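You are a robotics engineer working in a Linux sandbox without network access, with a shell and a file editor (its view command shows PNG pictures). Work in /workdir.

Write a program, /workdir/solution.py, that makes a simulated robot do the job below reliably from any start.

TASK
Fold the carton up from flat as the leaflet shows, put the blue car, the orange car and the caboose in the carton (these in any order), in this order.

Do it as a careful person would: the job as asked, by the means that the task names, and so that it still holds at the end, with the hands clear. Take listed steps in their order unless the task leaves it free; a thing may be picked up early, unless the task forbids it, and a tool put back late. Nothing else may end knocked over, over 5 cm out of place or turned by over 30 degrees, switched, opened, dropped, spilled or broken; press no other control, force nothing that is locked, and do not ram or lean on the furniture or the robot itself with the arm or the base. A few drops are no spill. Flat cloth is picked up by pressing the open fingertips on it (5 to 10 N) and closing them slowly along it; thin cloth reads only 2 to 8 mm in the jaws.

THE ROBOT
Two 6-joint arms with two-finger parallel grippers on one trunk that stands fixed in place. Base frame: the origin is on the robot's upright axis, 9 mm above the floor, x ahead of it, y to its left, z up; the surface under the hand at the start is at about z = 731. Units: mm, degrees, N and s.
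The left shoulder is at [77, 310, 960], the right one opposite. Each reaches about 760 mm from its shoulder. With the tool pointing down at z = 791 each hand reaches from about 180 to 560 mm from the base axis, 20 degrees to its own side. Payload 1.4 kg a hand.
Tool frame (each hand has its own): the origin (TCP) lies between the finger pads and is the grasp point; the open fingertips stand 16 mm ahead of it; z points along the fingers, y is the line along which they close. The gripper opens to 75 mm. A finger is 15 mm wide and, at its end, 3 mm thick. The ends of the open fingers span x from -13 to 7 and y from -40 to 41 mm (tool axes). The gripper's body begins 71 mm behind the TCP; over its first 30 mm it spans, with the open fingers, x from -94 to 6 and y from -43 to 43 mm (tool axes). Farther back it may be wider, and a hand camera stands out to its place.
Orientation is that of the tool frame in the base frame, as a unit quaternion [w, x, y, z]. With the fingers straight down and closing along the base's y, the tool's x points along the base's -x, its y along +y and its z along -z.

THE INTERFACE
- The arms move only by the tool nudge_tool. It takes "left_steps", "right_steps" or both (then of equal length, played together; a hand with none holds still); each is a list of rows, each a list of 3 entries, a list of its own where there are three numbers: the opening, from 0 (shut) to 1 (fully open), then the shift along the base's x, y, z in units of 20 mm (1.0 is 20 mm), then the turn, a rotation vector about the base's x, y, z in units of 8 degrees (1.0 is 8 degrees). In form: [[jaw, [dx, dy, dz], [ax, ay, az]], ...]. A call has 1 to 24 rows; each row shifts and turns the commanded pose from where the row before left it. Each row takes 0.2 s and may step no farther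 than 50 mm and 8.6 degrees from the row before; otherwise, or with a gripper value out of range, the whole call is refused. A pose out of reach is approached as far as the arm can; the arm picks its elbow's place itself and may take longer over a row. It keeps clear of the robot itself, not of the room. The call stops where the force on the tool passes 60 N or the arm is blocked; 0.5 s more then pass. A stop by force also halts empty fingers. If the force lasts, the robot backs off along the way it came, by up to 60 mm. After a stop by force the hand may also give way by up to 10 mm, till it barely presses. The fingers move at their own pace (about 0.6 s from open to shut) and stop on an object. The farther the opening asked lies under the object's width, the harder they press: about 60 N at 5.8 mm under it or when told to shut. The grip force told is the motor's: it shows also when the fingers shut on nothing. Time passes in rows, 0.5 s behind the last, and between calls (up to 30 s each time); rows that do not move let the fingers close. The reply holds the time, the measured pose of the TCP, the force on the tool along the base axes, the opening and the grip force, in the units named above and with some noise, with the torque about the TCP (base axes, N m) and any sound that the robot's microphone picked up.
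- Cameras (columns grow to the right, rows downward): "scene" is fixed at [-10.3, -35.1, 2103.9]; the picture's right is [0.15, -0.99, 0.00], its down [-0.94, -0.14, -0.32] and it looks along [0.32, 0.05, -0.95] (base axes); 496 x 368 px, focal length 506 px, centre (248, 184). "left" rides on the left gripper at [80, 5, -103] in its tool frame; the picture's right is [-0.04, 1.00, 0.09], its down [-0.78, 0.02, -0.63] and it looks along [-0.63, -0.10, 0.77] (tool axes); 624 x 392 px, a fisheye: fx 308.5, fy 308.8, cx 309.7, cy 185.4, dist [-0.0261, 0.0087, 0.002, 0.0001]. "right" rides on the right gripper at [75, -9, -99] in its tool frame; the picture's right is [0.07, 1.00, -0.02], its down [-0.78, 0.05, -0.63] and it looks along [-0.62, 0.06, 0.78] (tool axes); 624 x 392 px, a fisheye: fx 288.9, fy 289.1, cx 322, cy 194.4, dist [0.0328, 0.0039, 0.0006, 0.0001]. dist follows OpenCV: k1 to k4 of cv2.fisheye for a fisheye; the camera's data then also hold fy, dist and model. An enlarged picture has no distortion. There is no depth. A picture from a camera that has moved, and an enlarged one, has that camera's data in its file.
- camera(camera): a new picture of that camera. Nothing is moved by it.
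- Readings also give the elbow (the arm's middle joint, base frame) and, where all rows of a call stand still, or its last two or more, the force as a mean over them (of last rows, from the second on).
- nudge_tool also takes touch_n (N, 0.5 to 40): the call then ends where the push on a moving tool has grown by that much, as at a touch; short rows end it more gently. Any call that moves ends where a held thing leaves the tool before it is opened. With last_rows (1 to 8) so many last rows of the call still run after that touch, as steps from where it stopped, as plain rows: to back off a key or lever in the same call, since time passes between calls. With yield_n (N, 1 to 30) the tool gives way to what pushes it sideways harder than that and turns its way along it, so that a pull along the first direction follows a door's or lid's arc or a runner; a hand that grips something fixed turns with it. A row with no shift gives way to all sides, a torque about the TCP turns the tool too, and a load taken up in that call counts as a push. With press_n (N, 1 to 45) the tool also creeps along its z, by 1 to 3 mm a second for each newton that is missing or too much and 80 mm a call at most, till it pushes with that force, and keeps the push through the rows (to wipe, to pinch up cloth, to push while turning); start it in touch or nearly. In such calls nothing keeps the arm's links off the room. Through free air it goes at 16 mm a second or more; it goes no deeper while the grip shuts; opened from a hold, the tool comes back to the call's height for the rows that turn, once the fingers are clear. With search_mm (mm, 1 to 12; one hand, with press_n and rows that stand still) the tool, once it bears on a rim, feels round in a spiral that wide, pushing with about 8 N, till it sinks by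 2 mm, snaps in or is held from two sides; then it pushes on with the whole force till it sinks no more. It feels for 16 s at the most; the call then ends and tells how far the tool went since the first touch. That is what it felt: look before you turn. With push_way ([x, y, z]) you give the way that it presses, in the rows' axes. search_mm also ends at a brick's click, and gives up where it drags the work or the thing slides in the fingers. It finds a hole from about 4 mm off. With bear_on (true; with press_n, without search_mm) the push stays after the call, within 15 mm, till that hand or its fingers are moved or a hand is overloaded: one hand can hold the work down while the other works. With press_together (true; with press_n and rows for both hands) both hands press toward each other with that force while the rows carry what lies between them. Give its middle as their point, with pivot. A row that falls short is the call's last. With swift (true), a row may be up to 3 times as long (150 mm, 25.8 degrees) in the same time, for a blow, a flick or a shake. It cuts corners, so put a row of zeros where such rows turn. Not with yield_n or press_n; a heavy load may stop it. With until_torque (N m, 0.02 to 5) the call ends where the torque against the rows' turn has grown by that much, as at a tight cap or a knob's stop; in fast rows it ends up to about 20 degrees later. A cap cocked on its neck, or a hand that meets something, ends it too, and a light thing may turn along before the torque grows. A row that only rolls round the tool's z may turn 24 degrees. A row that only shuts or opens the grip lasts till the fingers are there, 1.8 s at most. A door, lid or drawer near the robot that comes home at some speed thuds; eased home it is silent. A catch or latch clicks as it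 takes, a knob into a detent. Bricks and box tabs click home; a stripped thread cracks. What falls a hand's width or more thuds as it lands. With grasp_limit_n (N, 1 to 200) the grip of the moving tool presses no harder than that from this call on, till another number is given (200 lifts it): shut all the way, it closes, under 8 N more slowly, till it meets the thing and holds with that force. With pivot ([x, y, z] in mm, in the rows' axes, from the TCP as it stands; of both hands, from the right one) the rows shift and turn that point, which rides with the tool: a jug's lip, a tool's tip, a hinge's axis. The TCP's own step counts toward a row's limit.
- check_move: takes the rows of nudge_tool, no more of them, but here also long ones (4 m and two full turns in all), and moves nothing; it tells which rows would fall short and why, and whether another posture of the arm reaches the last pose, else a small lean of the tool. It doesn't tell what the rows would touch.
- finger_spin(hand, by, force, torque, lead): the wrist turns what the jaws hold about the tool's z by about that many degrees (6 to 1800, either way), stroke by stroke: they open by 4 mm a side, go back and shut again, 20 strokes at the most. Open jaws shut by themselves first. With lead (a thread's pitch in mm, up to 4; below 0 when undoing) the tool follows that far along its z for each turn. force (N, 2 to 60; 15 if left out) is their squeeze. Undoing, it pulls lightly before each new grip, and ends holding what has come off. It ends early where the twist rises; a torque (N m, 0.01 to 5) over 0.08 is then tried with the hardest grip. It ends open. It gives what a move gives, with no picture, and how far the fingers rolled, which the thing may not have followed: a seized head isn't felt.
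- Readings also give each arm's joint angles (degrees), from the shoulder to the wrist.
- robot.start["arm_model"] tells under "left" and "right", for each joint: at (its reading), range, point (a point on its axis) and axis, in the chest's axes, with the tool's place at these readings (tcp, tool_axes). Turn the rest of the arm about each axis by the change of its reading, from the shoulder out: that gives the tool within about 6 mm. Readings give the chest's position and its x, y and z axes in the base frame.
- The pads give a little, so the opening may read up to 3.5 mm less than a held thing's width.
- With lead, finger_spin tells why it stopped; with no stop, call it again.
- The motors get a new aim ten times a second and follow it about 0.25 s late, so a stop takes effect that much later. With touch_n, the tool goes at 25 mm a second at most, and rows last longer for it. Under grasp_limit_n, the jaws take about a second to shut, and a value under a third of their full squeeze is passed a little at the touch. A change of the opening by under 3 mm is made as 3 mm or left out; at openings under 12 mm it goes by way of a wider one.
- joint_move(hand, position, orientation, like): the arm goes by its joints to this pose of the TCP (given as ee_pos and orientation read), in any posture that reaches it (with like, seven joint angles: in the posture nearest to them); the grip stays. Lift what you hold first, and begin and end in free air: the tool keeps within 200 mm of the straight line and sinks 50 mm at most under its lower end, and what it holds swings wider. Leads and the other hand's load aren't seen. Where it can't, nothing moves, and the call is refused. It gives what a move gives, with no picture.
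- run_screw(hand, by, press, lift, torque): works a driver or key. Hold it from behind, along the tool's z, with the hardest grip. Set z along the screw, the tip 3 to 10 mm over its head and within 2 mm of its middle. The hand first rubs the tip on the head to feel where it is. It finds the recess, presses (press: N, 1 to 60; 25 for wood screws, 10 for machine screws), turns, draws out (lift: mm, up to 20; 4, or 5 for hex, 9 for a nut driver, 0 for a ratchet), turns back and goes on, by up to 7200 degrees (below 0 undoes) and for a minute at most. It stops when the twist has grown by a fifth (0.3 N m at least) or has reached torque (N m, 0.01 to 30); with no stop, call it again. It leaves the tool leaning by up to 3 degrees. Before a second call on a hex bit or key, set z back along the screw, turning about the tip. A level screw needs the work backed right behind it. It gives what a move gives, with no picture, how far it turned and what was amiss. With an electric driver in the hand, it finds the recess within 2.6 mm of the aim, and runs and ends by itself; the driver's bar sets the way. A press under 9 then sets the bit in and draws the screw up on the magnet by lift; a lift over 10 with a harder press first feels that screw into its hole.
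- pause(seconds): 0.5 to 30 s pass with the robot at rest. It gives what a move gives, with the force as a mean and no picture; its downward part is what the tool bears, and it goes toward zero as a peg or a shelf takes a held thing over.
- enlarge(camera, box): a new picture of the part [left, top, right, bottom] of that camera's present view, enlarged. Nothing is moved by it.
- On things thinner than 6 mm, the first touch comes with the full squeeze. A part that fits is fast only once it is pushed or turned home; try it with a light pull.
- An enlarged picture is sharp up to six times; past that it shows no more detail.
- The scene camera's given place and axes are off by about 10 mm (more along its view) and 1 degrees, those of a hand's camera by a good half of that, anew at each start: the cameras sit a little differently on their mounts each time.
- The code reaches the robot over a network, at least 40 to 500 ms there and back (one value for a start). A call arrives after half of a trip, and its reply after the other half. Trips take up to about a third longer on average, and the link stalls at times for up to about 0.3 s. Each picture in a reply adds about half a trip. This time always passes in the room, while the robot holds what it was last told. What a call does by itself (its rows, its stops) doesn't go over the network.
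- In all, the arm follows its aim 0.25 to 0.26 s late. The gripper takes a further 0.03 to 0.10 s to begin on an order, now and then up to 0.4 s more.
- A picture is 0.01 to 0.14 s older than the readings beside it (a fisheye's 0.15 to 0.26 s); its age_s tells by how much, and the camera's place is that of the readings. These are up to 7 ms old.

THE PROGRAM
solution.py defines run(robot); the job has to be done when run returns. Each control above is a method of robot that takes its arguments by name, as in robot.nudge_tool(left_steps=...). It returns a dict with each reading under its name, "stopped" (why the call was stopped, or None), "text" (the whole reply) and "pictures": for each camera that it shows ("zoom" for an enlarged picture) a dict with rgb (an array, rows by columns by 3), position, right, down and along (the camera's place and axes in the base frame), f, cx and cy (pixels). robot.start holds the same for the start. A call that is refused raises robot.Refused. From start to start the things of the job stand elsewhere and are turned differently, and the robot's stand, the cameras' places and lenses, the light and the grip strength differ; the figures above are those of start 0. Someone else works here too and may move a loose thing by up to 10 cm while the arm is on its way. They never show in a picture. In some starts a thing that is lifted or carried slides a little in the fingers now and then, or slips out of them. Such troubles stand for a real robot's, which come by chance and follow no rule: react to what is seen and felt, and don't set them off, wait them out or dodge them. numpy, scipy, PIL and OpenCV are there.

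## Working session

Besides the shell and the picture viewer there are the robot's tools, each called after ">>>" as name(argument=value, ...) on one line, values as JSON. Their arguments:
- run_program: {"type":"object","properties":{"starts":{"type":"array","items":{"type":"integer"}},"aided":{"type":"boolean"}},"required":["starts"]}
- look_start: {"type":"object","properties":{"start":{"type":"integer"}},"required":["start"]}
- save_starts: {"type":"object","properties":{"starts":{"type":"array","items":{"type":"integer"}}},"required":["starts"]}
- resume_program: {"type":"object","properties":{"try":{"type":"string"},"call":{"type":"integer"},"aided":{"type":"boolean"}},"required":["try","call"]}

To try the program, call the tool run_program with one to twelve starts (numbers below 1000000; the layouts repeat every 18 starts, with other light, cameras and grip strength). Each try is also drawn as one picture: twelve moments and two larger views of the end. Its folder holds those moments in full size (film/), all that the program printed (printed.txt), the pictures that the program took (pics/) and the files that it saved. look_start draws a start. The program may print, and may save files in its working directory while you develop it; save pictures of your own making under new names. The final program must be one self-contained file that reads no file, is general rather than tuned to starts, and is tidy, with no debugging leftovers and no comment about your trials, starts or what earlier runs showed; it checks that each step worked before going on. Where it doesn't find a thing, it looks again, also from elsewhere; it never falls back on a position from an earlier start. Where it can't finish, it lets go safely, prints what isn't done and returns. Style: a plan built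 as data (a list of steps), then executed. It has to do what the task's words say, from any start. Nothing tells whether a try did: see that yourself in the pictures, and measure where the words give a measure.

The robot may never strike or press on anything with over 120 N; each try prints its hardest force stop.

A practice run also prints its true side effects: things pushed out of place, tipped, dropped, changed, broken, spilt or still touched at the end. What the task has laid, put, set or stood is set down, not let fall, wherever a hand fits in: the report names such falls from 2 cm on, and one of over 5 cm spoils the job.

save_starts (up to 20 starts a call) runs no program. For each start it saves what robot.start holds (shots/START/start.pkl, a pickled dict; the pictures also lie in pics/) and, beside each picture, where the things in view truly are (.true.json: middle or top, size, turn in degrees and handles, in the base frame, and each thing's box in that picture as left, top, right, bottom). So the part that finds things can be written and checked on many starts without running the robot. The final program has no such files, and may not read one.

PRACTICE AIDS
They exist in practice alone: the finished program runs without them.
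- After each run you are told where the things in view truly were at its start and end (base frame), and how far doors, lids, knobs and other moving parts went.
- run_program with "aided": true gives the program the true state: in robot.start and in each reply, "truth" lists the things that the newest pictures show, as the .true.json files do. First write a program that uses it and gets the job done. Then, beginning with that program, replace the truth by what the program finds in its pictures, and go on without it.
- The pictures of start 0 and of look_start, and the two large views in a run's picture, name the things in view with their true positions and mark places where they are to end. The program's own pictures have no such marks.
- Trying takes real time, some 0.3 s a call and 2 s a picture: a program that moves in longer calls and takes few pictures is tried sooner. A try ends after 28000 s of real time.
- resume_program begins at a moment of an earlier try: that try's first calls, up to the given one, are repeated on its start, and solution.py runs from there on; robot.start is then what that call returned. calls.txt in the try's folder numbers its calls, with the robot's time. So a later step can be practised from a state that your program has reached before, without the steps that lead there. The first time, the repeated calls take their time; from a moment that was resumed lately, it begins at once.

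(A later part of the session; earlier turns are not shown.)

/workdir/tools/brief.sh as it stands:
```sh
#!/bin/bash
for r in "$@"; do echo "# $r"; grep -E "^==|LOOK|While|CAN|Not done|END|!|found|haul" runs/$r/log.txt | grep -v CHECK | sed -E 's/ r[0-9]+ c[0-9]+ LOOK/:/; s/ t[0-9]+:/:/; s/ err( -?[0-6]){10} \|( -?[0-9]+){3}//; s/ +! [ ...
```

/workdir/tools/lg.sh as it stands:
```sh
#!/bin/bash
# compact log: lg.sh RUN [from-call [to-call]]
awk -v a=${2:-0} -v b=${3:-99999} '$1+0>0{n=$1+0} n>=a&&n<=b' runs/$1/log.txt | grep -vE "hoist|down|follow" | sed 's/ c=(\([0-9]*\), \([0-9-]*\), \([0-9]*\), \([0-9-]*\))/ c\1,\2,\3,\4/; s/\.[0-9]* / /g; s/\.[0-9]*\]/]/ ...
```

>>> run_program(starts=[37,50,51,53,39,40], aided=true)

```text
start 37: the program ran to its end; ended at 1198 s after 627 calls; force stops 0; side effects: none; picture: runs/091_start37/film.png
truly, at the start (base frame, mm): carton middle [413.0, 116.0, 757.0], turned -77.0 degrees; blue car middle [362.0, -189.0, 780.0], turned -115.0 degrees; carton inside top [417.0, 117.0, 759.0], turned -77.0 degrees; orange car middle [508.0, -278.0, 778.0], turned 120.0 degrees; caboose middle [432.0, 466.0, 783.0], turned 179.0 degrees; carton right front ear middle [337.0, -49.0, 757.0], turned to 0.0 degrees (shut 90.0, open 0.0); carton left outer wall middle [382.0, 254.0, 757.0], turned to 0.0 degrees (shut 90.0, open 0.0); carton left front ear middle [273.0, 233.0, 757.0], turned to 0.0 degrees (shut 90.0, open 0.0); carton left wall top middle [374.0, 287.0, 757.0], turned to 0.0 degrees (shut 90.0, open 0.0); carton front wall middle [303.0, 92.0, 757.0], turned to 0.0 degrees (shut 90.0, open 0.0); stock box kit board middle [409.0, 112.0, 751.0], turned -82.0 degrees; carton left inner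 wall middle [367.0, 320.0, 757.0], turned to 0.0 degrees (shut 90.0, open 0.0); carton right wall top middle [451.0, -55.0, 757.0], turned to 0.0 degrees (shut 90.0, open 0.0); carton right inner wall middle [459.0, -87.0, 757.0], turned to 0.0 degrees (shut 90.0, open 0.0); carton right outer wall middle [444.0, -22.0, 757.0], turned to 0.0 degrees (shut 90.0, open 0.0); carton left back ear middle [489.0, 282.0, 757.0], turned to 0.0 degrees (shut 90.0, open 0.0)
truly, at the end (base frame, mm): carton middle [377.0, 83.0, 757.0], turned -89.0 degrees; blue car middle [323.0, 85.0, 783.0], turned -87.0 degrees; orange car middle [369.0, 92.0, 784.0], turned -88.0 degrees; caboose middle [425.0, 78.0, 786.0], turned 92.0 degrees; carton left wall top middle [375.0, 190.0, 819.0], turned to 88.0 degrees (shut 90.0, open 0.0); carton left outer wall middle [375.0, 194.0, 788.0], turned to 89.5 degrees (shut 90.0, open 0.0); carton left inner wall middle [375.0, 186.0, 789.0], turned to 91.3 degrees (shut 90.0, open 0.0); carton front wall middle [296.0, 80.0, 788.0], turned to 89.3 degrees (shut 90.0, open 0.0); stock box kit board middle [409.0, 112.0, 751.0], turned -82.0 degrees; carton back wall middle [459.0, 85.0, 788.0], turned to 89.3 degrees (shut 90.0, open 0.0); carton right wall top middle [380.0, -25.0, 818.0], turned to 90.4 degrees (shut 90.0, open 0.0); carton right outer wall middle [380.0, -28.0, 788.0], turned to 89.5 degrees (shut 90.0, open 0.0); carton right inner wall middle [380.0, -21.0, 788.0], turned to 88.9 degrees (shut 90.0, open 0.0)
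truly, parts that move: carton right front ear turns from 90 (shut) to 0 (open) degrees: 0 at the start, -2.8 to 91.9 on the way, 89.7 at the end; carton left outer wall turns from 90 (shut) to 0 (open) degrees: 0 at the start, 0 to 90.4 on the way, 89.5 at the end; carton left front ear turns from 90 (shut) to 0 (open) degrees: 0 at the start, -2.8 to 90.7 on the way, 89.7 at the end; carton left wall top turns from 90 (shut) to 0 (open) degrees: 0 at the start, -0.3 to 89 on the way, 88 at the end; carton front wall turns from 90 (shut) to 0 (open) degrees: 0 at the start, 0 to 96.8 on the way, 89.3 at the end; carton left inner wall turns from 90 (shut) to 0 (open) degrees: 0 at the start, -0.1 to 119.1 on the way, 91.3 at the end; carton right wall top turns from 90 (shut) to 0 (open) degrees: 0 at the start, 0 to 99.6 on the way, 90.4 at the end; carton right inner wall turns from 90 (shut) to 0 (open) degrees: 0 at the start, -0.1 to 111.1 on the way, 88.9 at the end

start 50: the program ran to its end; ended at 1471 s after 658 calls; force stops 0; side effects: none; picture: runs/091_start50/film.png
truly, at the start (base frame, mm): carton middle [480.0, 43.0, 748.0], turned -100.0 degrees; blue car middle [553.0, -226.0, 771.0], turned 177.0 degrees; carton inside top [484.0, 42.0, 750.0], turned -100.0 degrees; orange car middle [507.0, -318.0, 772.0], turned 153.0 degrees; caboose middle [387.0, 307.0, 774.0], turned -97.0 degrees; carton right front ear middle [346.0, -81.0, 748.0], turned to 0.0 degrees (shut 90.0, open 0.0); carton right inner wall middle [444.0, -163.0, 748.0], turned to 0.0 degrees (shut 90.0, open 0.0); carton right wall top middle [450.0, -130.0, 748.0], turned to 0.0 degrees (shut 90.0, open 0.0); carton front wall middle [370.0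, 62.0, 748.0], turned to 0.0 degrees (shut 90.0, open 0.0); carton right outer wall middle [456.0, -97.0, 748.0], turned to 0.0 degrees (shut 90.0, open 0.0); carton left front ear middle [396.0, 204.0, 748.0], turned to 0.0 degrees (shut 90.0, open 0.0); stock box kit board middle [481.0, 47.0, 742.0], turned -84.0 degrees; carton left outer wall middle [505.0, 182.0, 748.0], turned to 0.0 degrees (shut 90.0, open 0.0); carton right back ear middle [564.0, -119.0, 748.0], turned to 0.0 degrees (shut 90.0, open 0.0); carton left wall top middle [511.0, 215.0, 748.0], turned to 0.0 degrees (shut 90.0, open 0.0); carton left inner wall middle [516.0, 248.0, 748.0], turned to 0.0 degrees (shut 90.0, open 0.0)
truly, at the end (base frame, mm): carton middle [429.0, 12.0, 748.0], turned -90.0 degrees; blue car middle [438.0, -407.0, 762.0], turned -175.0 degrees; carton inside top [433.0, 12.0, 750.0], turned -90.0 degrees; orange car middle [508.0, -318.0, 772.0], turned 153.0 degrees; caboose middle [343.0, 464.0, 765.0], turned -173.0 degrees; caboose fourth wheelset middle [292.0, 458.0, 743.0], turned to -14.1 degrees (shut 0.0, open 360.0); caboose second wheelset middle [374.0, 468.0, 743.0], turned to 2.4 degrees (shut 0.0, open 360.0); carton right wall top middle [429.0, -137.0, 796.0], turned to 98.1 degrees (shut 90.0, open 0.0); carton left wall top middle [430.0, 120.0, 809.0], turned to 91.5 degrees (shut 90.0, open 0.0); carton left outer wall middle [430.0, 123.0, 779.0], turned to 89.5 degrees (shut 90.0, open 0.0); carton right outer wall middle [429.0, -119.0, 771.0], turned to 48.0 degrees (shut 90.0, open 0.0); carton left inner wall middle [430.0, 116.0, 779.0], turned to 87.9 degrees (shut 90.0, open 0.0); carton right inner wall middle [429.0, -114.0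, 775.0], turned to 83.1 degrees (shut 90.0, open 0.0); carton right front ear middle [381.0, -80.0, 778.0], turned to 114.8 degrees (shut 90.0, open 0.0); carton right back ear middle [478.0, -80.0, 779.0], turned to 114.3 degrees (shut 90.0, open 0.0); carton front wall middle [347.0, 12.0, 779.0], turned to 89.2 degrees (shut 90.0, open 0.0)
truly, parts that move: carton right front ear turns from 90 (shut) to 0 (open) degrees: 0 at the start, -5.1 to 172 on the way, 114.8 at the end; carton right inner wall turns from 90 (shut) to 0 (open) degrees: 0 at the start, -3.2 to 112.5 on the way, 83.1 at the end; carton right wall top turns from 90 (shut) to 0 (open) degrees: 0 at the start, 0 to 157 on the way, 98.1 at the end; carton front wall turns from 90 (shut) to 0 (open) degrees: 0 at the start, 0 to 96.1 on the way, 89.2 at the end; carton right outer wall turns from 90 (shut) to 0 (open) degrees: 0 at the start, -0.1 to 90.3 on the way, 48 at the end; carton left front ear turns from 90 (shut) to 0 (open) degrees: 0 at the start, -5.1 to 111.3 on the way, 89.7 at the end; carton left outer wall turns from 90 (shut) to 0 (open) degrees: 0 at the start, 0 to 90.4 on the way, 89.5 at the end; carton right back ear turns from 90 (shut) to 0 (open) degrees: 0 at the start, -1.1 to 172 on the way, 114.3 at the end

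start 51: the program ran to its end; ended at 1158 s after 620 calls; force stops 0; side effects: none; picture: runs/091_start51/film.png
truly, at the start (base frame, mm): carton middle [479.0, -78.0, 745.0], turned -93.0 degrees; blue car middle [449.0, -374.0, 768.0], turned -20.0 degrees; carton inside top [483.0, -78.0, 747.0], turned -93.0 degrees; orange car middle [482.0, -456.0, 769.0], turned 177.0 degrees; caboose middle [616.0, 163.0, 771.0], turned 96.0 degrees; carton right front ear middle [361.0, -217.0, 745.0], turned to 0.0 degrees (shut 90.0, open 0.0); carton left front ear middle [375.0, 72.0, 745.0], turned to 0.0 degrees (shut 90.0, open 0.0); carton right outer wall middle [471.0, -219.0, 745.0], turned to 0.0 degrees (shut 90.0, open 0.0); carton right wall top middle [470.0, -253.0, 745.0], turned to 0.0 degrees (shut 90.0, open 0.0); carton front wall middle [367.0, -72.0, 745.0], turned to 0.0 degrees (shut 90.0, open 0.0); carton right inner wall middle [468.0, -286.0, 745.0], turned to 0.0 degrees (shut 90.0, open 0.0); carton left outer wall middle [486.0, 63.0, 745.0], turned to 0.0 degrees (shut 90.0, open 0.0); stock box kit board middle [482.0, -79.0, 739.0], turned -99.0 degrees; carton left wall top middle [488.0, 97.0, 745.0], turned to 0.0 degrees (shut 90.0, open 0.0); carton left inner wall middle [489.0, 131.0, 745.0], turned to 0.0 degrees (shut 90.0, open 0.0); carton right back ear middle [582.0, -228.0, 745.0], turned to 0.0 degrees (shut 90.0, open 0.0)
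truly, at the end (base frame, mm): carton middle [421.0, -23.0, 745.0], turned -99.0 degrees; blue car middle [471.0, -34.0, 771.0], turned 82.0 degrees; carton inside top [425.0, -23.0, 747.0], turned -99.0 degrees; orange car middle [372.0, -10.0, 772.0], turned -98.0 degrees; caboose middle [422.0, -22.0, 774.0], turned 79.0 degrees; carton right wall top middle [405.0, -129.0, 806.0], turned to 91.4 degrees (shut 90.0, open 0.0); carton right front ear middle [361.0, -122.0, 775.0], turned to 89.7 degrees (shut 90.0, open 0.0); carton right outer wall middle [404.0, -132.0, 776.0], turned to 89.5 degrees (shut 90.0, open 0.0); carton right inner wall middle [405.0, -125.0, 776.0], turned to 88.0 degrees (shut 90.0, open 0.0); carton left wall top middle [438.0, 84.0, 806.0], turned to 91.5 degrees (shut 90.0, open 0.0); carton left outer wall middle [439.0, 87.0, 776.0], turned to 89.5 degrees (shut 90.0, open 0.0); carton left inner wall middle [437.0, 80.0, 776.0], turned to 87.8 degrees (shut 90.0, open 0.0); carton front wall middle [340.0, -10.0, 776.0], turned to 89.3 degrees (shut 90.0, open 0.0); stock box kit board middle [482.0, -79.0, 739.0], turned -99.0 degrees; carton back wall middle [502.0, -35.0, 776.0], turned to 89.3 degrees (shut 90.0, open 0.0)
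truly, parts that move: carton right front ear turns from 90 (shut) to 0 (open) degrees: 0 at the start, -4.9 to 90 on the way, 89.7 at the end; carton left front ear turns from 90 (shut) to 0 (open) degrees: 0 at the start, -4.9 to 90.4 on the way, 89.7 at the end; carton right outer wall turns from 90 (shut) to 0 (open) degrees: 0 at the start, 0 to 90.4 on the way, 89.5 at the end; carton right wall top turns from 90 (shut) to 0 (open) degrees: 0 at the start, 0 to 99.9 on the way, 91.4 at the end; carton front wall turns from 90 (shut) to 0 (open) degrees: 0 at the start, 0 to 100.3 on the way, 89.3 at the end; carton right inner wall turns from 90 (shut) to 0 (open) degrees: 0 at the start, 0 to 113.5 on the way, 88 at the end; carton left outer wall turns from 90 (shut) to 0 (open) degrees: 0 at the start, 0 to 90.4 on the way, 89.5 at the end; carton left wall top turns from 90 (shut) to 0 (open) degrees: 0 at the start, 0 to 99.4 on the way, 91.5 at the end

start 53: the program ran to its end; ended at 1434 s after 758 calls; force stops 0; side effects: none; picture: runs/091_start53/film.png
truly, at the start (base frame, mm): carton middle [388.0, 150.0, 750.0], turned -76.0 degrees; blue car middle [442.0, -144.0, 773.0], turned 2.0 degrees; carton inside top [392.0, 151.0, 752.0], turned -76.0 degrees; orange car middle [443.0, -202.0, 774.0], turned -2.0 degrees; caboose middle [331.0, 422.0, 774.0], turned 52.0 degrees; carton right front ear middle [317.0, -18.0, 750.0], turned to 0.0 degrees (shut 90.0, open 0.0); carton front wall middle [280.0, 122.0, 750.0], turned to 0.0 degrees (shut 90.0, open 0.0); carton right wall top middle [432.0, -20.0, 750.0], turned to 0.0 degrees (shut 90.0, open 0.0); carton right outer wall middle [423.0, 13.0, 750.0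], turned to 0.0 degrees (shut 90.0, open 0.0); carton right inner wall middle [440.0, -52.0, 750.0], turned to 0.0 degrees (shut 90.0, open 0.0); carton left front ear middle [245.0, 263.0, 750.0], turned to 0.0 degrees (shut 90.0, open 0.0); stock box kit board middle [387.0, 149.0, 744.0], turned -84.0 degrees; carton left outer wall middle [353.0, 287.0, 750.0], turned to 0.0 degrees (shut 90.0, open 0.0); carton left wall top middle [345.0, 320.0, 750.0], turned to 0.0 degrees (shut 90.0, open 0.0); carton left inner wall middle [337.0, 352.0, 750.0], turned to 0.0 degrees (shut 90.0, open 0.0); carton back wall middle [497.0, 178.0, 750.0], turned to 0.0 degrees (shut 90.0, open 0.0)
truly, at the end (base frame, mm): carton middle [397.0, 127.0, 750.0], turned -90.0 degrees; blue car middle [346.0, 123.0, 776.0], turned 92.0 degrees; carton inside top [401.0, 127.0, 752.0], turned -90.0 degrees; orange car middle [393.0, 135.0, 777.0], turned 91.0 degrees; caboose middle [444.0, 129.0, 777.0], turned 90.0 degrees; carton left wall top middle [398.0, 235.0, 811.0], turned to 91.4 degrees (shut 90.0, open 0.0); carton left outer wall middle [398.0, 239.0, 781.0], turned to 89.5 degrees (shut 90.0, open 0.0); carton left inner wall middle [398.0, 231.0, 781.0], turned to 87.9 degrees (shut 90.0, open 0.0); carton front wall middle [315.0, 128.0, 781.0], turned to 89.5 degrees (shut 90.0, open 0.0); stock box kit board middle [386.0, 148.0, 744.0], turned -84.0 degrees; carton back wall middle [479.0, 127.0, 781.0], turned to 89.2 degrees (shut 90.0, open 0.0); carton right wall top middle [396.0, 20.0, 811.0], turned to 91.3 degrees (shut 90.0, open 0.0); carton right inner wall middle [396.0, 24.0, 781.0], turned to 88.1 degrees (shut 90.0, open 0.0); carton right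 outer wall middle [396.0, 16.0, 781.0], turned to 89.5 degrees (shut 90.0, open 0.0); stock box leaflet middle [666.0, 230.0, 872.0], turned -83.0 degrees
truly, parts that move: carton right front ear turns from 90 (shut) to 0 (open) degrees: 0 at the start, -10.3 to 96.6 on the way, 89.7 at the end; carton front wall turns from 90 (shut) to 0 (open) degrees: 0 at the start, 0 to 96.4 on the way, 89.5 at the end; carton right wall top turns from 90 (shut) to 0 (open) degrees: 0 at the start, -0.1 to 99.7 on the way, 91.3 at the end; carton right outer wall turns from 90 (shut) to 0 (open) degrees: 0 at the start, 0 to 90.4 on the way, 89.5 at the end; carton right inner wall turns from 90 (shut) to 0 (open) degrees: 0 at the start, -0.5 to 112.4 on the way, 88.1 at the end; carton left front ear turns from 90 (shut) to 0 (open) degrees: 0 at the start, -10.3 to 145.3 on the way, 89.7 at the end; carton left outer wall turns from 90 (shut) to 0 (open) degrees: 0 at the start, 0 to 90.4 on the way, 89.5 at the end; carton left wall top turns from 90 (shut) to 0 (open) degrees: 0 at the start, -0.1 to 99.9 on the way, 91.4 at the end

start 39: the program ran to its end; ended at 1480 s after 611 calls; force stops 0; side effects: none; picture: runs/091_start39/film.png
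truly, at the start (base frame, mm): carton middle [477.0, 129.0, 744.0], turned -65.0 degrees; blue car middle [599.0, -104.0, 767.0], turned -152.0 degrees; carton inside top [481.0, 130.0, 746.0], turned -65.0 degrees; orange car middle [639.0, -291.0, 751.0], turned -8.0 degrees; caboose middle [452.0, 429.0, 768.0], turned 173.0 degrees; carton left front ear middle [316.0, 213.0, 744.0], turned to 0.0 degrees (shut 90.0, open 0.0); carton left outer wall middle [418.0, 257.0, 744.0], turned to 0.0 degrees (shut 90.0, open 0.0); carton left wall top middle [404.0, 288.0, 744.0], turned to -0.0 degrees (shut 90.0, open 0.0); carton left inner wall middle [390.0, 318.0, 744.0], turned to -0.0 degrees (shut 90.0, open 0.0); carton front wall middle [376.0, 81.0, 744.0], turned to -0.0 degrees (shut 90.0, open 0.0); stock box kit board middle [472.0, 127.0, 738.0], turned -75.0 degrees; carton left back ear middle [517.0, 306.0, 744.0], turned to 0.0 degrees (shut 90.0, open 0.0); carton back wall middle [579.0, 176.0, 744.0], turned to -0.0 degrees (shut 90.0, open 0.0); carton right front ear middle [438.0, -49.0, 744.0], turned to 0.0 degrees (shut 90.0, open 0.0); carton right outer wall middle [537.0, 0.0, 744.0], turned to 0.0 degrees (shut 90.0, open 0.0); carton right wall top middle [551.0, -31.0, 744.0], turned to -0.0 degrees (shut 90.0, open 0.0)
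truly, at the end (base frame, mm): carton middle [439.0, 67.0, 744.0], turned -104.0 degrees; blue car middle [477.0, -193.0, 767.0], turned -166.0 degrees; carton inside top [443.0, 66.0, 746.0], turned -104.0 degrees; orange car middle [639.0, -291.0, 751.0], turned -8.0 degrees; caboose middle [452.0, 429.0, 768.0], turned 173.0 degrees; carton left front ear middle [412.0, 190.0, 783.0], turned to 80.3 degrees (shut 90.0, open 0.0); carton left inner wall middle [471.0, 198.0, 828.0], turned to 12.8 degrees (shut 90.0, open 0.0); carton left wall top middle [474.0, 209.0, 797.0], turned to 46.4 degrees (shut 90.0, open 0.0); carton left outer wall middle [470.0, 192.0, 769.0], turned to 53.0 degrees (shut 90.0, open 0.0); carton front wall middle [351.0, 89.0, 773.0], turned to 72.0 degrees (shut 90.0, open 0.0); carton right wall top middle [403.0, -79.0, 795.0], turned to 37.3 degrees (shut 90.0, open 0.0); carton right inner wall middle [409.0, -54.0, 813.0], turned to 62.6 degrees (shut 90.0, open 0.0); carton left back ear middle [523.0, 164.0, 784.0], turned to 78.6 degrees (shut 90.0, open 0.0); carton right outer wall middle [408.0, -60.0, 768.0], turned to 50.0 degrees (shut 90.0, open 0.0); carton right front ear middle [358.0, -30.0, 783.0], turned to 80.4 degrees (shut 90.0, open 0.0); stock box kit board middle [473.0, 127.0, 738.0], turned -75.0 degrees
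truly, parts that move: carton left front ear turns from 90 (shut) to 0 (open) degrees: 0 at the start, -1 to 119.7 on the way, 80.3 at the end; carton left outer wall turns from 90 (shut) to 0 (open) degrees: 0 at the start, 0 to 95 on the way, 53 at the end; carton left wall top turns from 90 (shut) to 0 (open) degrees: -0 at the start, -0 to 68.9 on the way, 46.4 at the end; carton left inner wall turns from 90 (shut) to 0 (open) degrees: -0 at the start, -0.4 to 33.8 on the way, 12.8 at the end; carton front wall turns from 90 (shut) to 0 (open) degrees: -0 at the start, -0 to 94.9 on the way, 72 at the end; carton left back ear turns from 90 (shut) to 0 (open) degrees: 0 at the start, -1.1 to 114 on the way, 78.6 at the end; carton back wall turns from 90 (shut) to 0 (open) degrees: -0 at the start, -0 to 99.9 on the way, 69.5 at the end; carton right front ear turns from 90 (shut) to 0 (open) degrees: 0 at the start, -1 to 133.1 on the way, 80.4 at the end

start 40: the program ran to its end; ended at 1117 s after 746 calls; force stops 0; side effects: none; picture: runs/091_start40/film.png
truly, at the start (base frame, mm): carton middle [268.0, 178.0, 746.0], turned -59.0 degrees; blue car middle [422.0, -67.0, 769.0], turned -108.0 degrees; carton inside top [272.0, 180.0, 747.0], turned -59.0 degrees; orange car middle [394.0, -191.0, 770.0], turned -169.0 degrees; caboose middle [209.0, 483.0, 770.0], turned -151.0 degrees; carton right front ear middle [247.0, -3.0, 746.0], turned to 0.0 degrees (shut 90.0, open 0.0); carton right outer wall middle [341.0, 56.0, 746.0], turned to 0.0 degrees (shut 90.0, open 0.0); carton right wall top middle [358.0, 27.0, 746.0], turned to 0.0 degrees (shut 90.0, open 0.0); carton right inner wall middle [375.0, -1.0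, 746.0], turned to 0.0 degrees (shut 90.0, open 0.0); carton front wall middle [172.0, 120.0, 746.0], turned to 0.0 degrees (shut 90.0, open 0.0); stock box kit board middle [266.0, 177.0, 740.0], turned -59.0 degrees; carton left back ear middle [289.0, 359.0, 746.0], turned to 0.0 degrees (shut 90.0, open 0.0); carton left outer wall middle [195.0, 299.0, 746.0], turned to 0.0 degrees (shut 90.0, open 0.0); carton left wall top middle [178.0, 328.0, 746.0], turned to -0.0 degrees (shut 90.0, open 0.0); carton right back ear middle [437.0, 111.0, 746.0], turned to 0.1 degrees (shut 90.0, open 0.0); carton back wall middle [364.0, 235.0, 746.0], turned to -0.0 degrees (shut 90.0, open 0.0)
truly, at the end (base frame, mm): carton middle [382.0, 66.0, 746.0], turned -73.0 degrees; blue car middle [418.0, -218.0, 758.0], turned -161.0 degrees; carton inside top [386.0, 67.0, 747.0], turned -73.0 degrees; orange car middle [490.0, -279.0, 752.0], turned 172.0 degrees; caboose middle [209.0, 483.0, 770.0], turned -151.0 degrees; carton left inner wall middle [321.0, 265.0, 746.0], turned to 0.0 degrees (shut 90.0, open 0.0); blue car fourth wheelset middle [357.0, -219.0, 764.0], turned to -16.1 degrees (shut 0.0, open 360.0); carton left wall top middle [331.0, 233.0, 746.0], turned to -0.0 degrees (shut 90.0, open 0.0); blue car third wheelset middle [376.0, -212.0, 763.0], turned to -15.1 degrees (shut 0.0, open 360.0); carton left front ear middle [252.0, 177.0, 773.0], turned to -3.3 degrees (shut 90.0, open 0.0); orange car fourth wheelset middle [430.0, -291.0, 752.0], turned to -1240.0 degrees (shut 0.0, open 360.0); carton left back ear middle [402.0, 191.0, 785.0], turned to 80.2 degrees (shut 90.0, open 0.0); carton left outer wall middle [341.0, 201.0, 746.0],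 turned to 0.0 degrees (shut 90.0, open 0.0); caboose second wheelset middle [235.0, 498.0, 750.0], turned to 2.8 degrees (shut 0.0, open 360.0); stock box kit board middle [266.0, 177.0, 740.0], turned -59.0 degrees; blue car second wheelset middle [448.0, -187.0, 760.0], turned to 5.6 degrees (shut 0.0, open 360.0)
truly, parts that move: carton right front ear turns from 90 (shut) to 0 (open) degrees: 0 at the start, -3.3 to 85 on the way, 82.4 at the end; carton right outer wall turns from 90 (shut) to 0 (open) degrees: 0 at the start, 0 to 0.4 on the way, 0 at the end; carton right wall top turns from 90 (shut) to 0 (open) degrees: 0 at the start, 0 to 0 on the way, -0 at the end; carton right inner wall turns from 90 (shut) to 0 (open) degrees: 0 at the start, 0 to 0 on the way, 0 at the end; carton front wall turns from 90 (shut) to 0 (open) degrees: 0 at the start, 0 to 95.5 on the way, 74 at the end; carton left back ear turns from 90 (shut) to 0 (open) degrees: 0 at the start, -4.4 to 80.5 on the way, 80.2 at the end; carton left outer wall turns from 90 (shut) to 0 (open) degrees: 0 at the start, 0 to 0.9 on the way, 0 at the end; carton left wall top turns from 90 (shut) to 0 (open) degrees: -0 at the start, -0 to -0 on the way, -0 at the end
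```

```bash
cd /workdir && W=220 tools/brief.sh 091_start37 091_start50 091_start51 091_start53 091_start39 091_start40
```

```text
# 091_start37
65 found ca bl or
== blue car 93:
w9 w9 w7 == wall 1 0 35 haul l(387, 86, 759, -89) 170: 72 0 -3 0 -3
! off or(-18 -2 -2 y2 r0 L+0)
190: 72 15 -3 0 -3
! off or(-18 -2 -2 y1 r0 L+0)
w10 w16 e13 e14 e15 e17 == outer 358: 72 59 80 81 79 81 33 0 0 41
== outer 387: 72 59 81 80 79 81 30 34 34 40
== inner 426: 73 73 81 82 78 81 28 51 103 40
== inner 0 -1 5   ! 450 stopped in row 19 (right hand): the held thing left the tool
CK 462: 87 90 84 88 90 90 90 44 106 179
== inner 479: 87 90 84 88 90 90 90 44 106 179
== inner 0 1 0 sb1 CK 508: box
== inner 0 1 0 sb1 523: box
== blue car 6 556: box bl(-53 3 27 t0)
== caboose 591: box bl(-54 3 27 t0) ca(48 -6 30 t0)
! off or(-18 1 -2 y3 r0 L+0)
== orange car 6 623: box bl(-54 3 27 t0) ca(48 -6 30 t0) or(-8 9 28 t0)
END 627 1198.4
# 091_start50
85 found bl or ca
== blue car 114:
== caboose 142:
== wall -1 0 17 159:
w33 w32 w30 == wall -1 0 18 sb1 haul r(422, 38, 749, -91) 234: 0 70
251: 17 70
== wall -1 0 25 sb1 haul l(406, 149, 750, -89) 266: 17 70
283: 25 70
== wall -1 0 12 sb1 305: 72 69 -5 -1 -5
e11 e14 e16 e17 == outer 0 -1 10   ! 415 stopped in row 10 (right hand): the held thing left the tool
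424: 73 58 84 75 81 81 7 0 0 75
== outer 0 1 10 455: 73 58 84 76 81 81 8 32 41 74
== inner 0 1 inf haul l(432, 13, 749, -90) 472: 73 58 84 75 81 80 8 30 41 74
  ! 498 stopped in row 16 (left hand): the held thing left the tool
  ! 499 stopped in row 4 (left hand): the held thing left the tool
CK 511: 87 91 90 90 80 80 6 90 179 74
== inner 526: 88 91 90 90 80 80 6 90 179 74
== inner 558: 89 88 90 90 114 114 4 90 179 179 err -1 0 0 0 -1 -1 -7 0 0 -75 |
== inner 0 -1 0 sb1   ! 575 stopped in row 10 (right hand): the held thing left the tool
  ! 578 stopped in row 5 (right hand): the held thing left the tool
590: 88 88 90 90 107 107 45 90 179 182 err 0 0 0 0 -1 0 0 0 0 -58 |
== inner 0 -1 0 sb2 CK 624: 88 88 90 90 115 115 49 90 179 181 err 0 2 0 0 -1 0 0 0 0 -56 | 0 3
== inner 0 -1 0 sb3 haul l(429, 12, 748, -90) 640: 89 88 90 90 115 114 48 90 179 181 err 0 1 0 0 -1 0 0 0 0 -55 |
TROUBLE the carton isn't where it was 654: 89 88 90 90 115 114 48 90 179 181 err 0 0 0 0 0 -1 0 0 0 -55 |
== inner 0 -1 0 sb4 CAN'T dev stop
Not done: roll the side walls over till their tabs click (1 of 2 left)
Not done: put the cars in the carton (3 of 3 left)
END 658 1470.6
# 091_start51
68 found ca bl or
== caboose 99:
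w23 w11 w13 == wall 1 0 inf haul r(438, -18, 746, -95) 181: 72 0 -5 0 -5
200: 72 16 -5 0 -5
w24 w21 e14 e16 e17 e17 == outer 372: 73 58 80 79 78 80 0 32 42
== outer 0 -1 12 399: 73 58 80 79 79 81 33 28 42 38
== inner   ! 427 stopped in row 16 (left hand): the held thing left the tool
  ! 428 stopped in row 3 (left hand): the held thing left the tool
CK 442: 86 88 90 90 79 82 27 90 179 38
== inner 460: 86 88 90 90 79 82 27 90 179 38
== inner   ! 479 stopped in row 19 (right hand): the held thing left the tool
CK 494: box
== inner 509: box
== blue car 21 542: box bl(51 -3 27 t0)
== orange car 581: box bl(51 -3 27 t0) or(-50 5 28 t0)
== caboose 616: box bl(51 -3 27 t0) or(-50 5 28 t0) ca(1 1 30 t0)
END 620 1158.4
# 091_start53
65 found ca bl or
== caboose 94:
w8 w8 w6 w13 w19 w15 e14 e14 == ear -1 1 20 TROUBLE no free way for the left hand 328: 70 57 -10 78 86 -3
== ear 1 -1 28 haul l(411, 168, 751, -89) 345: 74 57 -10 78 86 -3
371: 74 61 -10 78 86 35
e14 == ear -1 1 11 sb1 423: 57 56 91 77 86 71
== outer 455: 75 57 91 77 86 70 0 32 40
== outer 0 -1 38 haul l(402, 207, 751, -89) 469: 75 57 91 77 86 70 0 31 40
499: 75 57 89 77 86 76 34 31 40 42
== inner 0 -1 15   ! 526 stopped in row 16 (right hand): the held thing left the tool
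  ! 527 stopped in row 5 (right hand): the held thing left the tool
CK 544: 88 88 89 82 90 90 90 29 40 179
== inner   ! 563 stopped in row 15 (left hand): the held thing left the tool
CK 579: box
== inner 594: box
== inner 612: box
== blue car 72 haul l(397, 127, 751, -90) 637: box
681: box bl(-50 -4 27 t0)
! off ca(-5 13 -2 y7 r0 L-2)
== caboose 4 714: box bl(-51 -4 27 t0) ca(47 2 28 t0)
== orange car 8 754: box bl(-51 -4 27 t0) ca(47 2 28 t0) or(-4 8 28 t0)
END 758 1434.0
# 091_start39
80 found bl or ca
== blue car 111:
w7 w9 w5 == wall 1 0 26 haul l(427, 123, 746, -88) 191: 71
212: 71 15
w20 w10 e13 e14 e16 e18 == outer 0 -1 8 380: 72 57 80 78 80 82 35 0 0 37
== outer 0 1 41 haul l(434, 102, 745, -88) 397: 72 57 80 78 80 82 32 0 0 37
435: 72 57 80 79 80 82 31 34 39 37
== inner 0 -1 17 476: 73 72 80 79 81 82 52 30 39 103 err 0 0 0 0 5 -26 1 1 0 -1 |
== inner TROUBLE something props the inner wall up 513: 72 73 80 79 80 74 41 53 61 105
== inner 0 1 0 sb1 TROUBLE the inner wall doesn't tip over   ! 533 left hand out of reach: row 6 (row 6: joint 4 at its end
548: 72 72 80 78 80 74 41 53 60 104 err 0 -1 -1 0 -1 -27 0 0 2 0 |
== inner 0 -1 0 sb1 TROUBLE something props the inner wall up 577: 72 72 80 78 80 82 52 51 59 100
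== inner 0 1 0 sb2 TROUBLE the inner wall doesn't tip over 607: 72 72 80 79 80 82 50 53 59 100
== inner 0 -1 0 sb2 CAN'T dev stop
Not done: roll the side walls over till their tabs click (2 of 2 left)
Not done: put the cars in the carton (3 of 3 left)
END 611 1480.2
# 091_start40
109 found bl or ca
== blue car   ! 129 the right forearm leant on something, up to 23 N
  ! 130 the right forearm leant on something, up to 46 N
  ! 130 stopped in row 7 (right hand): the arm was blocked (forearm on something outside)
TROUBLE stopped in row 7 (right hand): the arm was blocked (forearm on something outside)   ! 131 the right forearm leant on something, up to 10 N
  ! 132 the right forearm leant on something, up to 7 N
  ! 133 the right forearm leant on something, up to 18 N
  ! 135 the right forearm leant on something, up to 7 N
  ! 137 the right forearm leant on something, up to 7 N
140:
! off bl(-24 116 10 y16 r0 L+0)
w53 ! off bl(-24 116 10 y16 r0 L+0)
w52 ! off bl(-24 116 10 y16 r0 L+0)
w10 ! off bl(-24 116 10 y16 r0 L+0)
== wall -1 0 inf haul l(336, 110, 748, -72) 227: 0 72 1 -4 0 -4
! off ca(-7 -23 -10 y-1 r0 L+3)
245: 16 72 1 -4 0 -4
== wall -1 0 22 TROUBLE no free way for the left hand 260: 16 72 1 -4 0 -4
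== wall -1 0 21 sb1 haul l(360, 102, 748, -68) 277: 16 72 0 -4 0 -4
297: 22 72 0 -4 0 -4
== wall -1 0 10 sb1 320: 74 72 -3 -4 -3 -4
e13 e19 == ear -1 1 inf   ! 390 the right forearm leant on something, up to 32 N
  ! 391 the right forearm leant on something, up to 47 N
  ! 391 stopped in row 5 (right hand): the arm was blocked (forearm on something outside)
TROUBLE stopped in row 5 (right hand): the arm was blocked (forearm on something outside)   ! 393 the right forearm leant on something, up to 10 N
  ! 395 the right forearm leant on something, up to 15 N
398: 58 57 -3 -4 83 76
! off or(14 48 19 y40 r0 L+0)
== ear 1 1 inf haul l(307, 50, 746, -79) 415: 58 72 -3 -4 83 75
! off ca(-12 -20 -10 y8 r0 L+3)
! off or(3 44 7 y43 r0 L+0)
441: 58 61 -3 80 83 75
! off ca(-12 -20 -10 y8 r0 L+3)
! off or(-10 45 7 y54 r0 L+0)
== ear -1 1 inf sb1 haul l(379, 62, 748, -72) 459: 58 73 -3 80 82 75
! off ca(-12 -20 -10 y8 r0 L+3)
! off or(-14 33 7 y42 r0 L+0)
TROUBLE no free way for the left hand   ! 542 the right forearm leant on something, up to 7 N
  ! 543 the right forearm leant on something, up to 7 N
  ! 546 the right forearm leant on something, up to 6 N
548: 58 73 -3 80 82 75
== ear -1 1 49 sb2 haul l(380, 67, 746, -73) 563: 74 72 -3 80 82 75
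TROUBLE no free way for the left hand 644: 74 72 -3 80 82 75
== ear -1 1 61 sb3 haul l(382, 66, 747, -73) 661: 74 72 -3 80 82 75
TROUBLE no free way for the left hand 742: 74 72 -3 80 82 73
== ear -1 1 69 sb4 CAN'T dev stop
Not done: fold the four ears in (1 of 4 left)
Not done: raise the side walls (2 of 2 left)
Not done: roll the side walls over till their tabs click (2 of 2 left)
Not done: put the cars in the carton (3 of 3 left)
END 746 1116.7
```

```bash
cd /workdir && tools/lg.sh 091_start37 388 462; echo; tools/lg.sh 091_start39 436 513; echo; tools/lg.sh 091_start51 400 442
```

```text
391 hover r sh0 [-0 -0 0] [-0 -0 -0 ]
394 hold r [ 2 0 -2] w8 g14 F [-2 -2 23] H0 fw=90 lfe=87 low=32 rfe=86 row=29 c384,84,757,-88
398 hover l sh0 [-3 -0 1 ] [-0 0 -0]
400 under l [-0 1 -1 ] w15 g0 F [ 4 1 -2] H24 lfe=87 liw=2 low=39 lwt=46
401 w12 l [ 1 -1 -0] w44 g0 F [-6 3 1] H24 bw=67 lbe=118 lfe=90 liw=7 low=90 lwt=64
406 hover r sh0 [4 2 2 ] [ 0 0 -0]
411 hold r [-4 -5 -3 ] w12 g28 F [ 5 3 20] H1 bw=92 fw=84 lbe=90 liw=6 lwt=61 rbe=88 rfe=78 c384,81,757,-89
412 w4 l [ 0 -4 1] w38 g1 F [-6 2 6] H18 bw=91 liw=69 lwt=69
414 w24 l [ 0 -3 -3] w9 g10 F [ 6 -5 -1] H19 liw=118 lwt=61 c383,80,758,-89
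416 seat l [ 4 105 -4] w9 g11 F [-2 0 31] H19 liw=112 lwt=68 c383,81,757,-89
417 rock l [ 4 105 -4] w9 g12 F [-3 -1 32] H18 liw=113 lwt=67
418 off l [ 7 105 74] w22 g0 F [ 1 -2 -3] H18 bw=92 lfe=82 liw=65 low=59 lwt=39 c384,81,757,-89
426 match 2 sh0.91
426 t833 r1044 c202 LOOK 73 73 81 82 78 81 28 51 103 40 err 0 0 6 4 0 0 1 2 -3 -1 | -1 1 1
== inner 0 -1 5 sb0
430 hover l sh0 [-2 -1 0] [ 0 -0 0]
433 hold l [ 2 -1 -2] w8 g5 F [-1 -2 22] H1 fw=87 lbe=81 lfe=85 low=50 rfe=80 c379,80,757,-90
437 hover r sh0 [-1 1 1] [ 0 -0 0]
439 under r [ 1 -2 0] w14 g0 F [-6 -3 3] H22 fw=89 lfe=87 rfe=85 riw=2 row=39 rwt=48
440 w12 r [ 3 2 -0] w46 g3 F [ 5 -1 1] H21 rbe=108 rfe=90 riw=6 row=89 rwt=67
445 hover l sh0 [-0 0 1] [0 0 0]
448 hold l [-4 -0 -4 ] w6 g8 F [-5 1 23] H2 bw=91 fw=84 lbe=88 lfe=83 liw=66 low=44 lwt=40 rbe=90 rwt=66 c377,83,757,-87
449 w4 r [3 6 3] w39 g0 F [-6 -5 6] H23 fw=86 rfe=92 riw=34 row=90 rwt=100
 ! 450 stopped in row 19 (right hand): the held thing left the tool; the commanded pose is now the measured one
451 w24 r [ 2 3 -0] w9 g14 F [8 8 1] H24 fw=84 rfe=90 riw=111 rwt=69 c377,83,757,-88
 ! 452 heard: click, click
452 seat r [ 4 -108 3] w9 g15 F [-4 2 32] H22 fw=87 riw=94 rwt=86
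453 rock r [ 6 -109 0] w9 g15 F [-15 0 30] H23 riw=92 rwt=89 c377,83,758,-88
454 off r [ 3 -109 79] w22 g0 F [ 1 1 -3] H22 bw=90 riw=91 rwt=88 c377,83,757,-87
462 t928 r1167 c213 LOOK 87 90 84 88 90 90 90 44 106 179 err 0 2 -1 -2 0 0 0 -2 1 0 | 0 -1 0
== inner 0 -1 0 sb0

439 hover l sh0 [-1 0 0] [ 0 -0 0]
442 hold l [ 5 -0 -0] w10 g24 F [-2 1 22] H-2 fw=90 lfe=87 low=32 rfe=87 c436,100,744,-87
446 hover r sh0 [-1 -1 0] [0 0 0]
448 under r [ 0 -1 0] w15 g0 F [-5 -4 2] H23 rfe=88 riw=3 row=39 rwt=46
449 w12 r [ 0 -1 -2] w50 g0 F [-3 -6 0] H24 lfe=88 rbe=121 rfe=91 riw=6 row=90 rwt=65 c437,100,744,-87
455 hover l sh0 [ 8 -3 0] [-0 -0 -0]
459 hold l [ 6 4 -2] w5 g2 F [ 4 -1 17] H1 bw=92 fw=84 lbe=88 lfe=80 low=30 rbe=90 rfe=90 riw=7 rwt=64 c435,103,744,-87
460 w4 r [3 4 3 ] w39 g0 F [-5 -4 5] H17 bw=91 riw=66 rwt=70
462 w24 r [ 6 1 -3] w9 g15 F [ 8 8 -3] H18 riw=117 rwt=63
464 seat r [ -26 -111 -9] w9 g17 F [-4 -2 39] H16 riw=112 rwt=68
465 rock r [ -25 -111 -10] w9 g17 F [-4 -2 35] H16 
466 off r [ -20 -105 68] w22 g0 F [ 1 0 -3] H17 fw=80 rbe=89 rfe=86 riw=65 row=73 rwt=40
476 match 2 sh0.90
476 t1079 r1240 c210 LOOK 73 72 80 79 81 82 52 30 39 103 err 0 0 0 0 5 -26 1 1 0 -1 | 0 1 0
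== inner 0 1 0 sb0
480 hover r sh0 [ 1 0 -0] [ 0 -0 0 ]
483 hold r [ 1 -1 -4] w6 g6 F [-1 -2 23] H1 fw=90 lfe=86 low=29 rfe=88 row=51
487 hover l sh0 [-0 -1 -1 ] [-0 -0 -0 ]
489 under l [-2 3 -3 ] w14 g0 F [ 5 1 -3] H23 liw=1 low=36 lwt=49 rfe=87
490 w12 l [ 0 -2 -2] w43 g4 F [-2 0 0] H24 lbe=110 lfe=90 liw=5 low=90 lwt=69
495 hover r sh0 [ 2 -0 1] [-0 0 0 ]
499 hold r [-17 -9 -3] w13 g26 F [ 1 -3 19] H2 bw=75 fw=84 lbe=106 lfe=94 liw=4 lwt=63 rbe=73 rfe=83 riw=68 row=38 rwt=40 c42
500 w4 l [-6 -7 24] w41 g0 F [-1 13 43] H20 bw=78 fw=78 lbe=112 lfe=120 liw=34 low=95 lwt=47 riw=69
While trying to roll the side walls over till their tabs click: something props the inner wall up
513 match 2 sh0.83
513 t1178 r1405 c265 LOOK 72 73 80 79 80 74 41 53 61 105 err 0 0 0 0 0 0 1 0 2 -1 | 0 1 1
== inner 0 1 0 sb1

403 hover r sh0 [-1 1 -0] [-0 0 0]
408 hold r [-6 -2 -1] w5 g1 F [ 0 0 12] H1 fw=85 low=26 rbe=80 row=29 rwt=37 c421,-20,745,-99
412 hover l sh0 [-1 1 1 ] [-0 0 0]
414 under l [0 0 0] w14 g0 F [-5 0 3] H11 liw=2 low=37 lwt=49
415 w12 l [-0 -3 -0] w50 g0 F [ 0 2 -2] H13 bw=68 lbe=117 lfe=90 liw=5 low=89 lwt=66 c422,-21,745,-99
420 hover r sh0 [5 3 1] [-0 0 0]
425 hold r [-5 -6 -6] w7 g3 F [-1 -1 22] H-0 bw=89 fw=84 lbe=90 low=90 lwt=65 rbe=84 row=27 c422,-22,745,-99
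426 w4 l [ 1 -6 4] w39 g1 F [0 0 5] H22 fw=86 liw=32 lwt=99
 ! 427 stopped in row 16 (left hand): the held thing left the tool; the commanded pose is now the measured one
 ! 428 stopped in row 3 (left hand): the held thing left the tool; the commanded pose is now the measured one
429 w24 l [ 0 -2 -1] w9 g20 F [ 9 -6 -1] H24 fw=84 liw=112 lwt=68 rbe=83 c421,-22,745,-99
430 w12 l [ 0 -2 -2] w9 g11 F [ 9 -5 -1] H23 bw=88 liw=110 lwt=70 rbe=82 c421,-23,745,-99
 ! 431 heard: click, click
432 seat l [ -2 105 -9] w9 g12 F [ 0 1 38] H22 fw=86 liw=98 lwt=82
433 rock l [ -2 105 -9] w9 g12 F [-3 1 40] H22 
434 off l [ 1 105 70] w22 g0 F [ 2 0 -4] H23 liw=97
442 t850 r1022 c150 LOOK 86 88 90 90 79 82 27 90 179 38 err 0 1 0 0 0 0 0 0 0 2 | 1 1 0
== inner 0 1 0 sb0
```

```bash
cd /workdir; sed -n 1,60p src/40_carton.py
```

```text
# ---------------------------------------------------------------- the carton

CARD = 3.0
WALL_HINGE, WALL_EDGE = 81.5, 142.6
EAR_HINGE = 107.3
SIDE_HINGE, TOP_HINGE, INNER_HINGE, SIDE_EDGE = 110.8, 171.9, 178.5, 236.9
WALL_HEIGHT = WALL_EDGE - WALL_HINGE
UPRIGHT, CURLED, ROLLED = 87.0, 60.0, 160.0
INSIDE = vec(80, 102.7)
BOARD_HALF = vec(155, 400)
BOARD_THICKNESS = 9.0

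# A panel is named by its kind and by the signs of x and y where it lies on the blank.
Panel = namedtuple("Panel", "kind x y")
FLOOR = Panel("floor", 0, 0)
WALLS = [Panel("wall", x, 0) for x in (-1, 1)]
EARS = [Panel("ear", x, y) for y in (1, -1) for x in (-1, 1)]
OUTERS = [Panel("outer", 0, y) for y in (-1, 1)]
INNERS = [Panel("inner", 0, y) for y in (1, -1)]
PANELS = [FLOOR] + WALLS + EARS + OUTERS + INNERS + [Panel("top", 0, y) for y in (1, -1)]
OUTLINES = {
    "floor": [(81.5, -110.8), (81.5, 110.8), (-81.5, 110.8), (-81.5, -110.8)],
    "wall": [(81.5, -107.3), (142.6, -107.3), (142.6, 107.3), (81.5, 107.3)],
    "ear": [(140.3, 107.3), (136.9, 159), (125, 184.3), (89, 184.3), (85, 180), (85, 107.3)],
    "outer": [(83, 110.8), (83, 171.9), (-83, 171.9), (-83, 110.8)],
    "top": [(79.4, 171.9), (79.1, 178.5), (-79.1, 178.5), (-79.4, 171.9)],
    "inner": [(79.1, 178.5), (75.8, 236.9), (-75.8, 236.9), (-79.1, 178.5)],
}
CREASE, SLIT, CUT, SLOT = range(4)
# The edges of the panels on a quarter of the flat blank, with the card on their left.
EDGES = {
    "floor": [(SLOT, (28, 106.7), (58, 106.7)), (SLOT, (58, 101.9), (28, 101.9))],
    "wall": [(CUT, (142.6, 0), (142.6, 105)), (CREASE, (140, 107.3), (84, 107.3)), (CREASE, (81.5, 107), (81.5, 0))],
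    "ear": [(CUT, (140.1, 112), (137.1, 156)), (CUT, (135.5, 162), (126.4, 181)), (CUT, (122, 184.3), (91, 184.3)),
            (SLIT, (85, 178), (85, 112))],
    "outer": [(SLIT, (83, 114), (83, 170)), (CREASE, (83, 171.9), (0, 171.9)), (CREASE, (0, 110.8), (83, 110.8))],
    "top": [(CREASE, (0, 171.9), (79, 171.9)), (CREASE, (79, 178.5), (0, 178.5))],
    "inner": [(CUT, (79.1, 180), (75.9, 234)), (CUT, (74, 236.9), (61, 236.9)), (CUT, (55, 240), (31, 240)),
              (CUT, (24, 236.9), (0, 236.9))],
}


def along(start, end, spacing):
    count = max(1, round(norm(end - start) / spacing))
    return start + np.outer((np.arange(count) + 0.5) / count, end - start)


def rim_table():
    """Points along the edges of both faces of each panel (face 1 is the inside), as they lie on the flat blank."""
    rows = []
    for number, panel in enumerate(PANELS):
        mirrors = [[sign] if sign else [1, -1] for sign in (panel.x, panel.y, 0)]
        for (kind, *ends), x, y, face in product(EDGES[panel.kind], *mirrors):
            start, end = (vec(*corner, CARD * (face > 0)) * (x, y, 1) for corner in ends)
            rows += [(number, kind, face, point, unit(end - start) * x * y * face) for point in along(start, end, 6)]
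    return np.rec.array(rows, [("panel", int), ("kind", int), ("face", int), ("point", float, 3), ("tangent", float, 3)])


RIMS = rim_table()
BLANK_RIMS = RIMS[(RIMS.kind >= CUT) & (RIMS.face > 0)]
```

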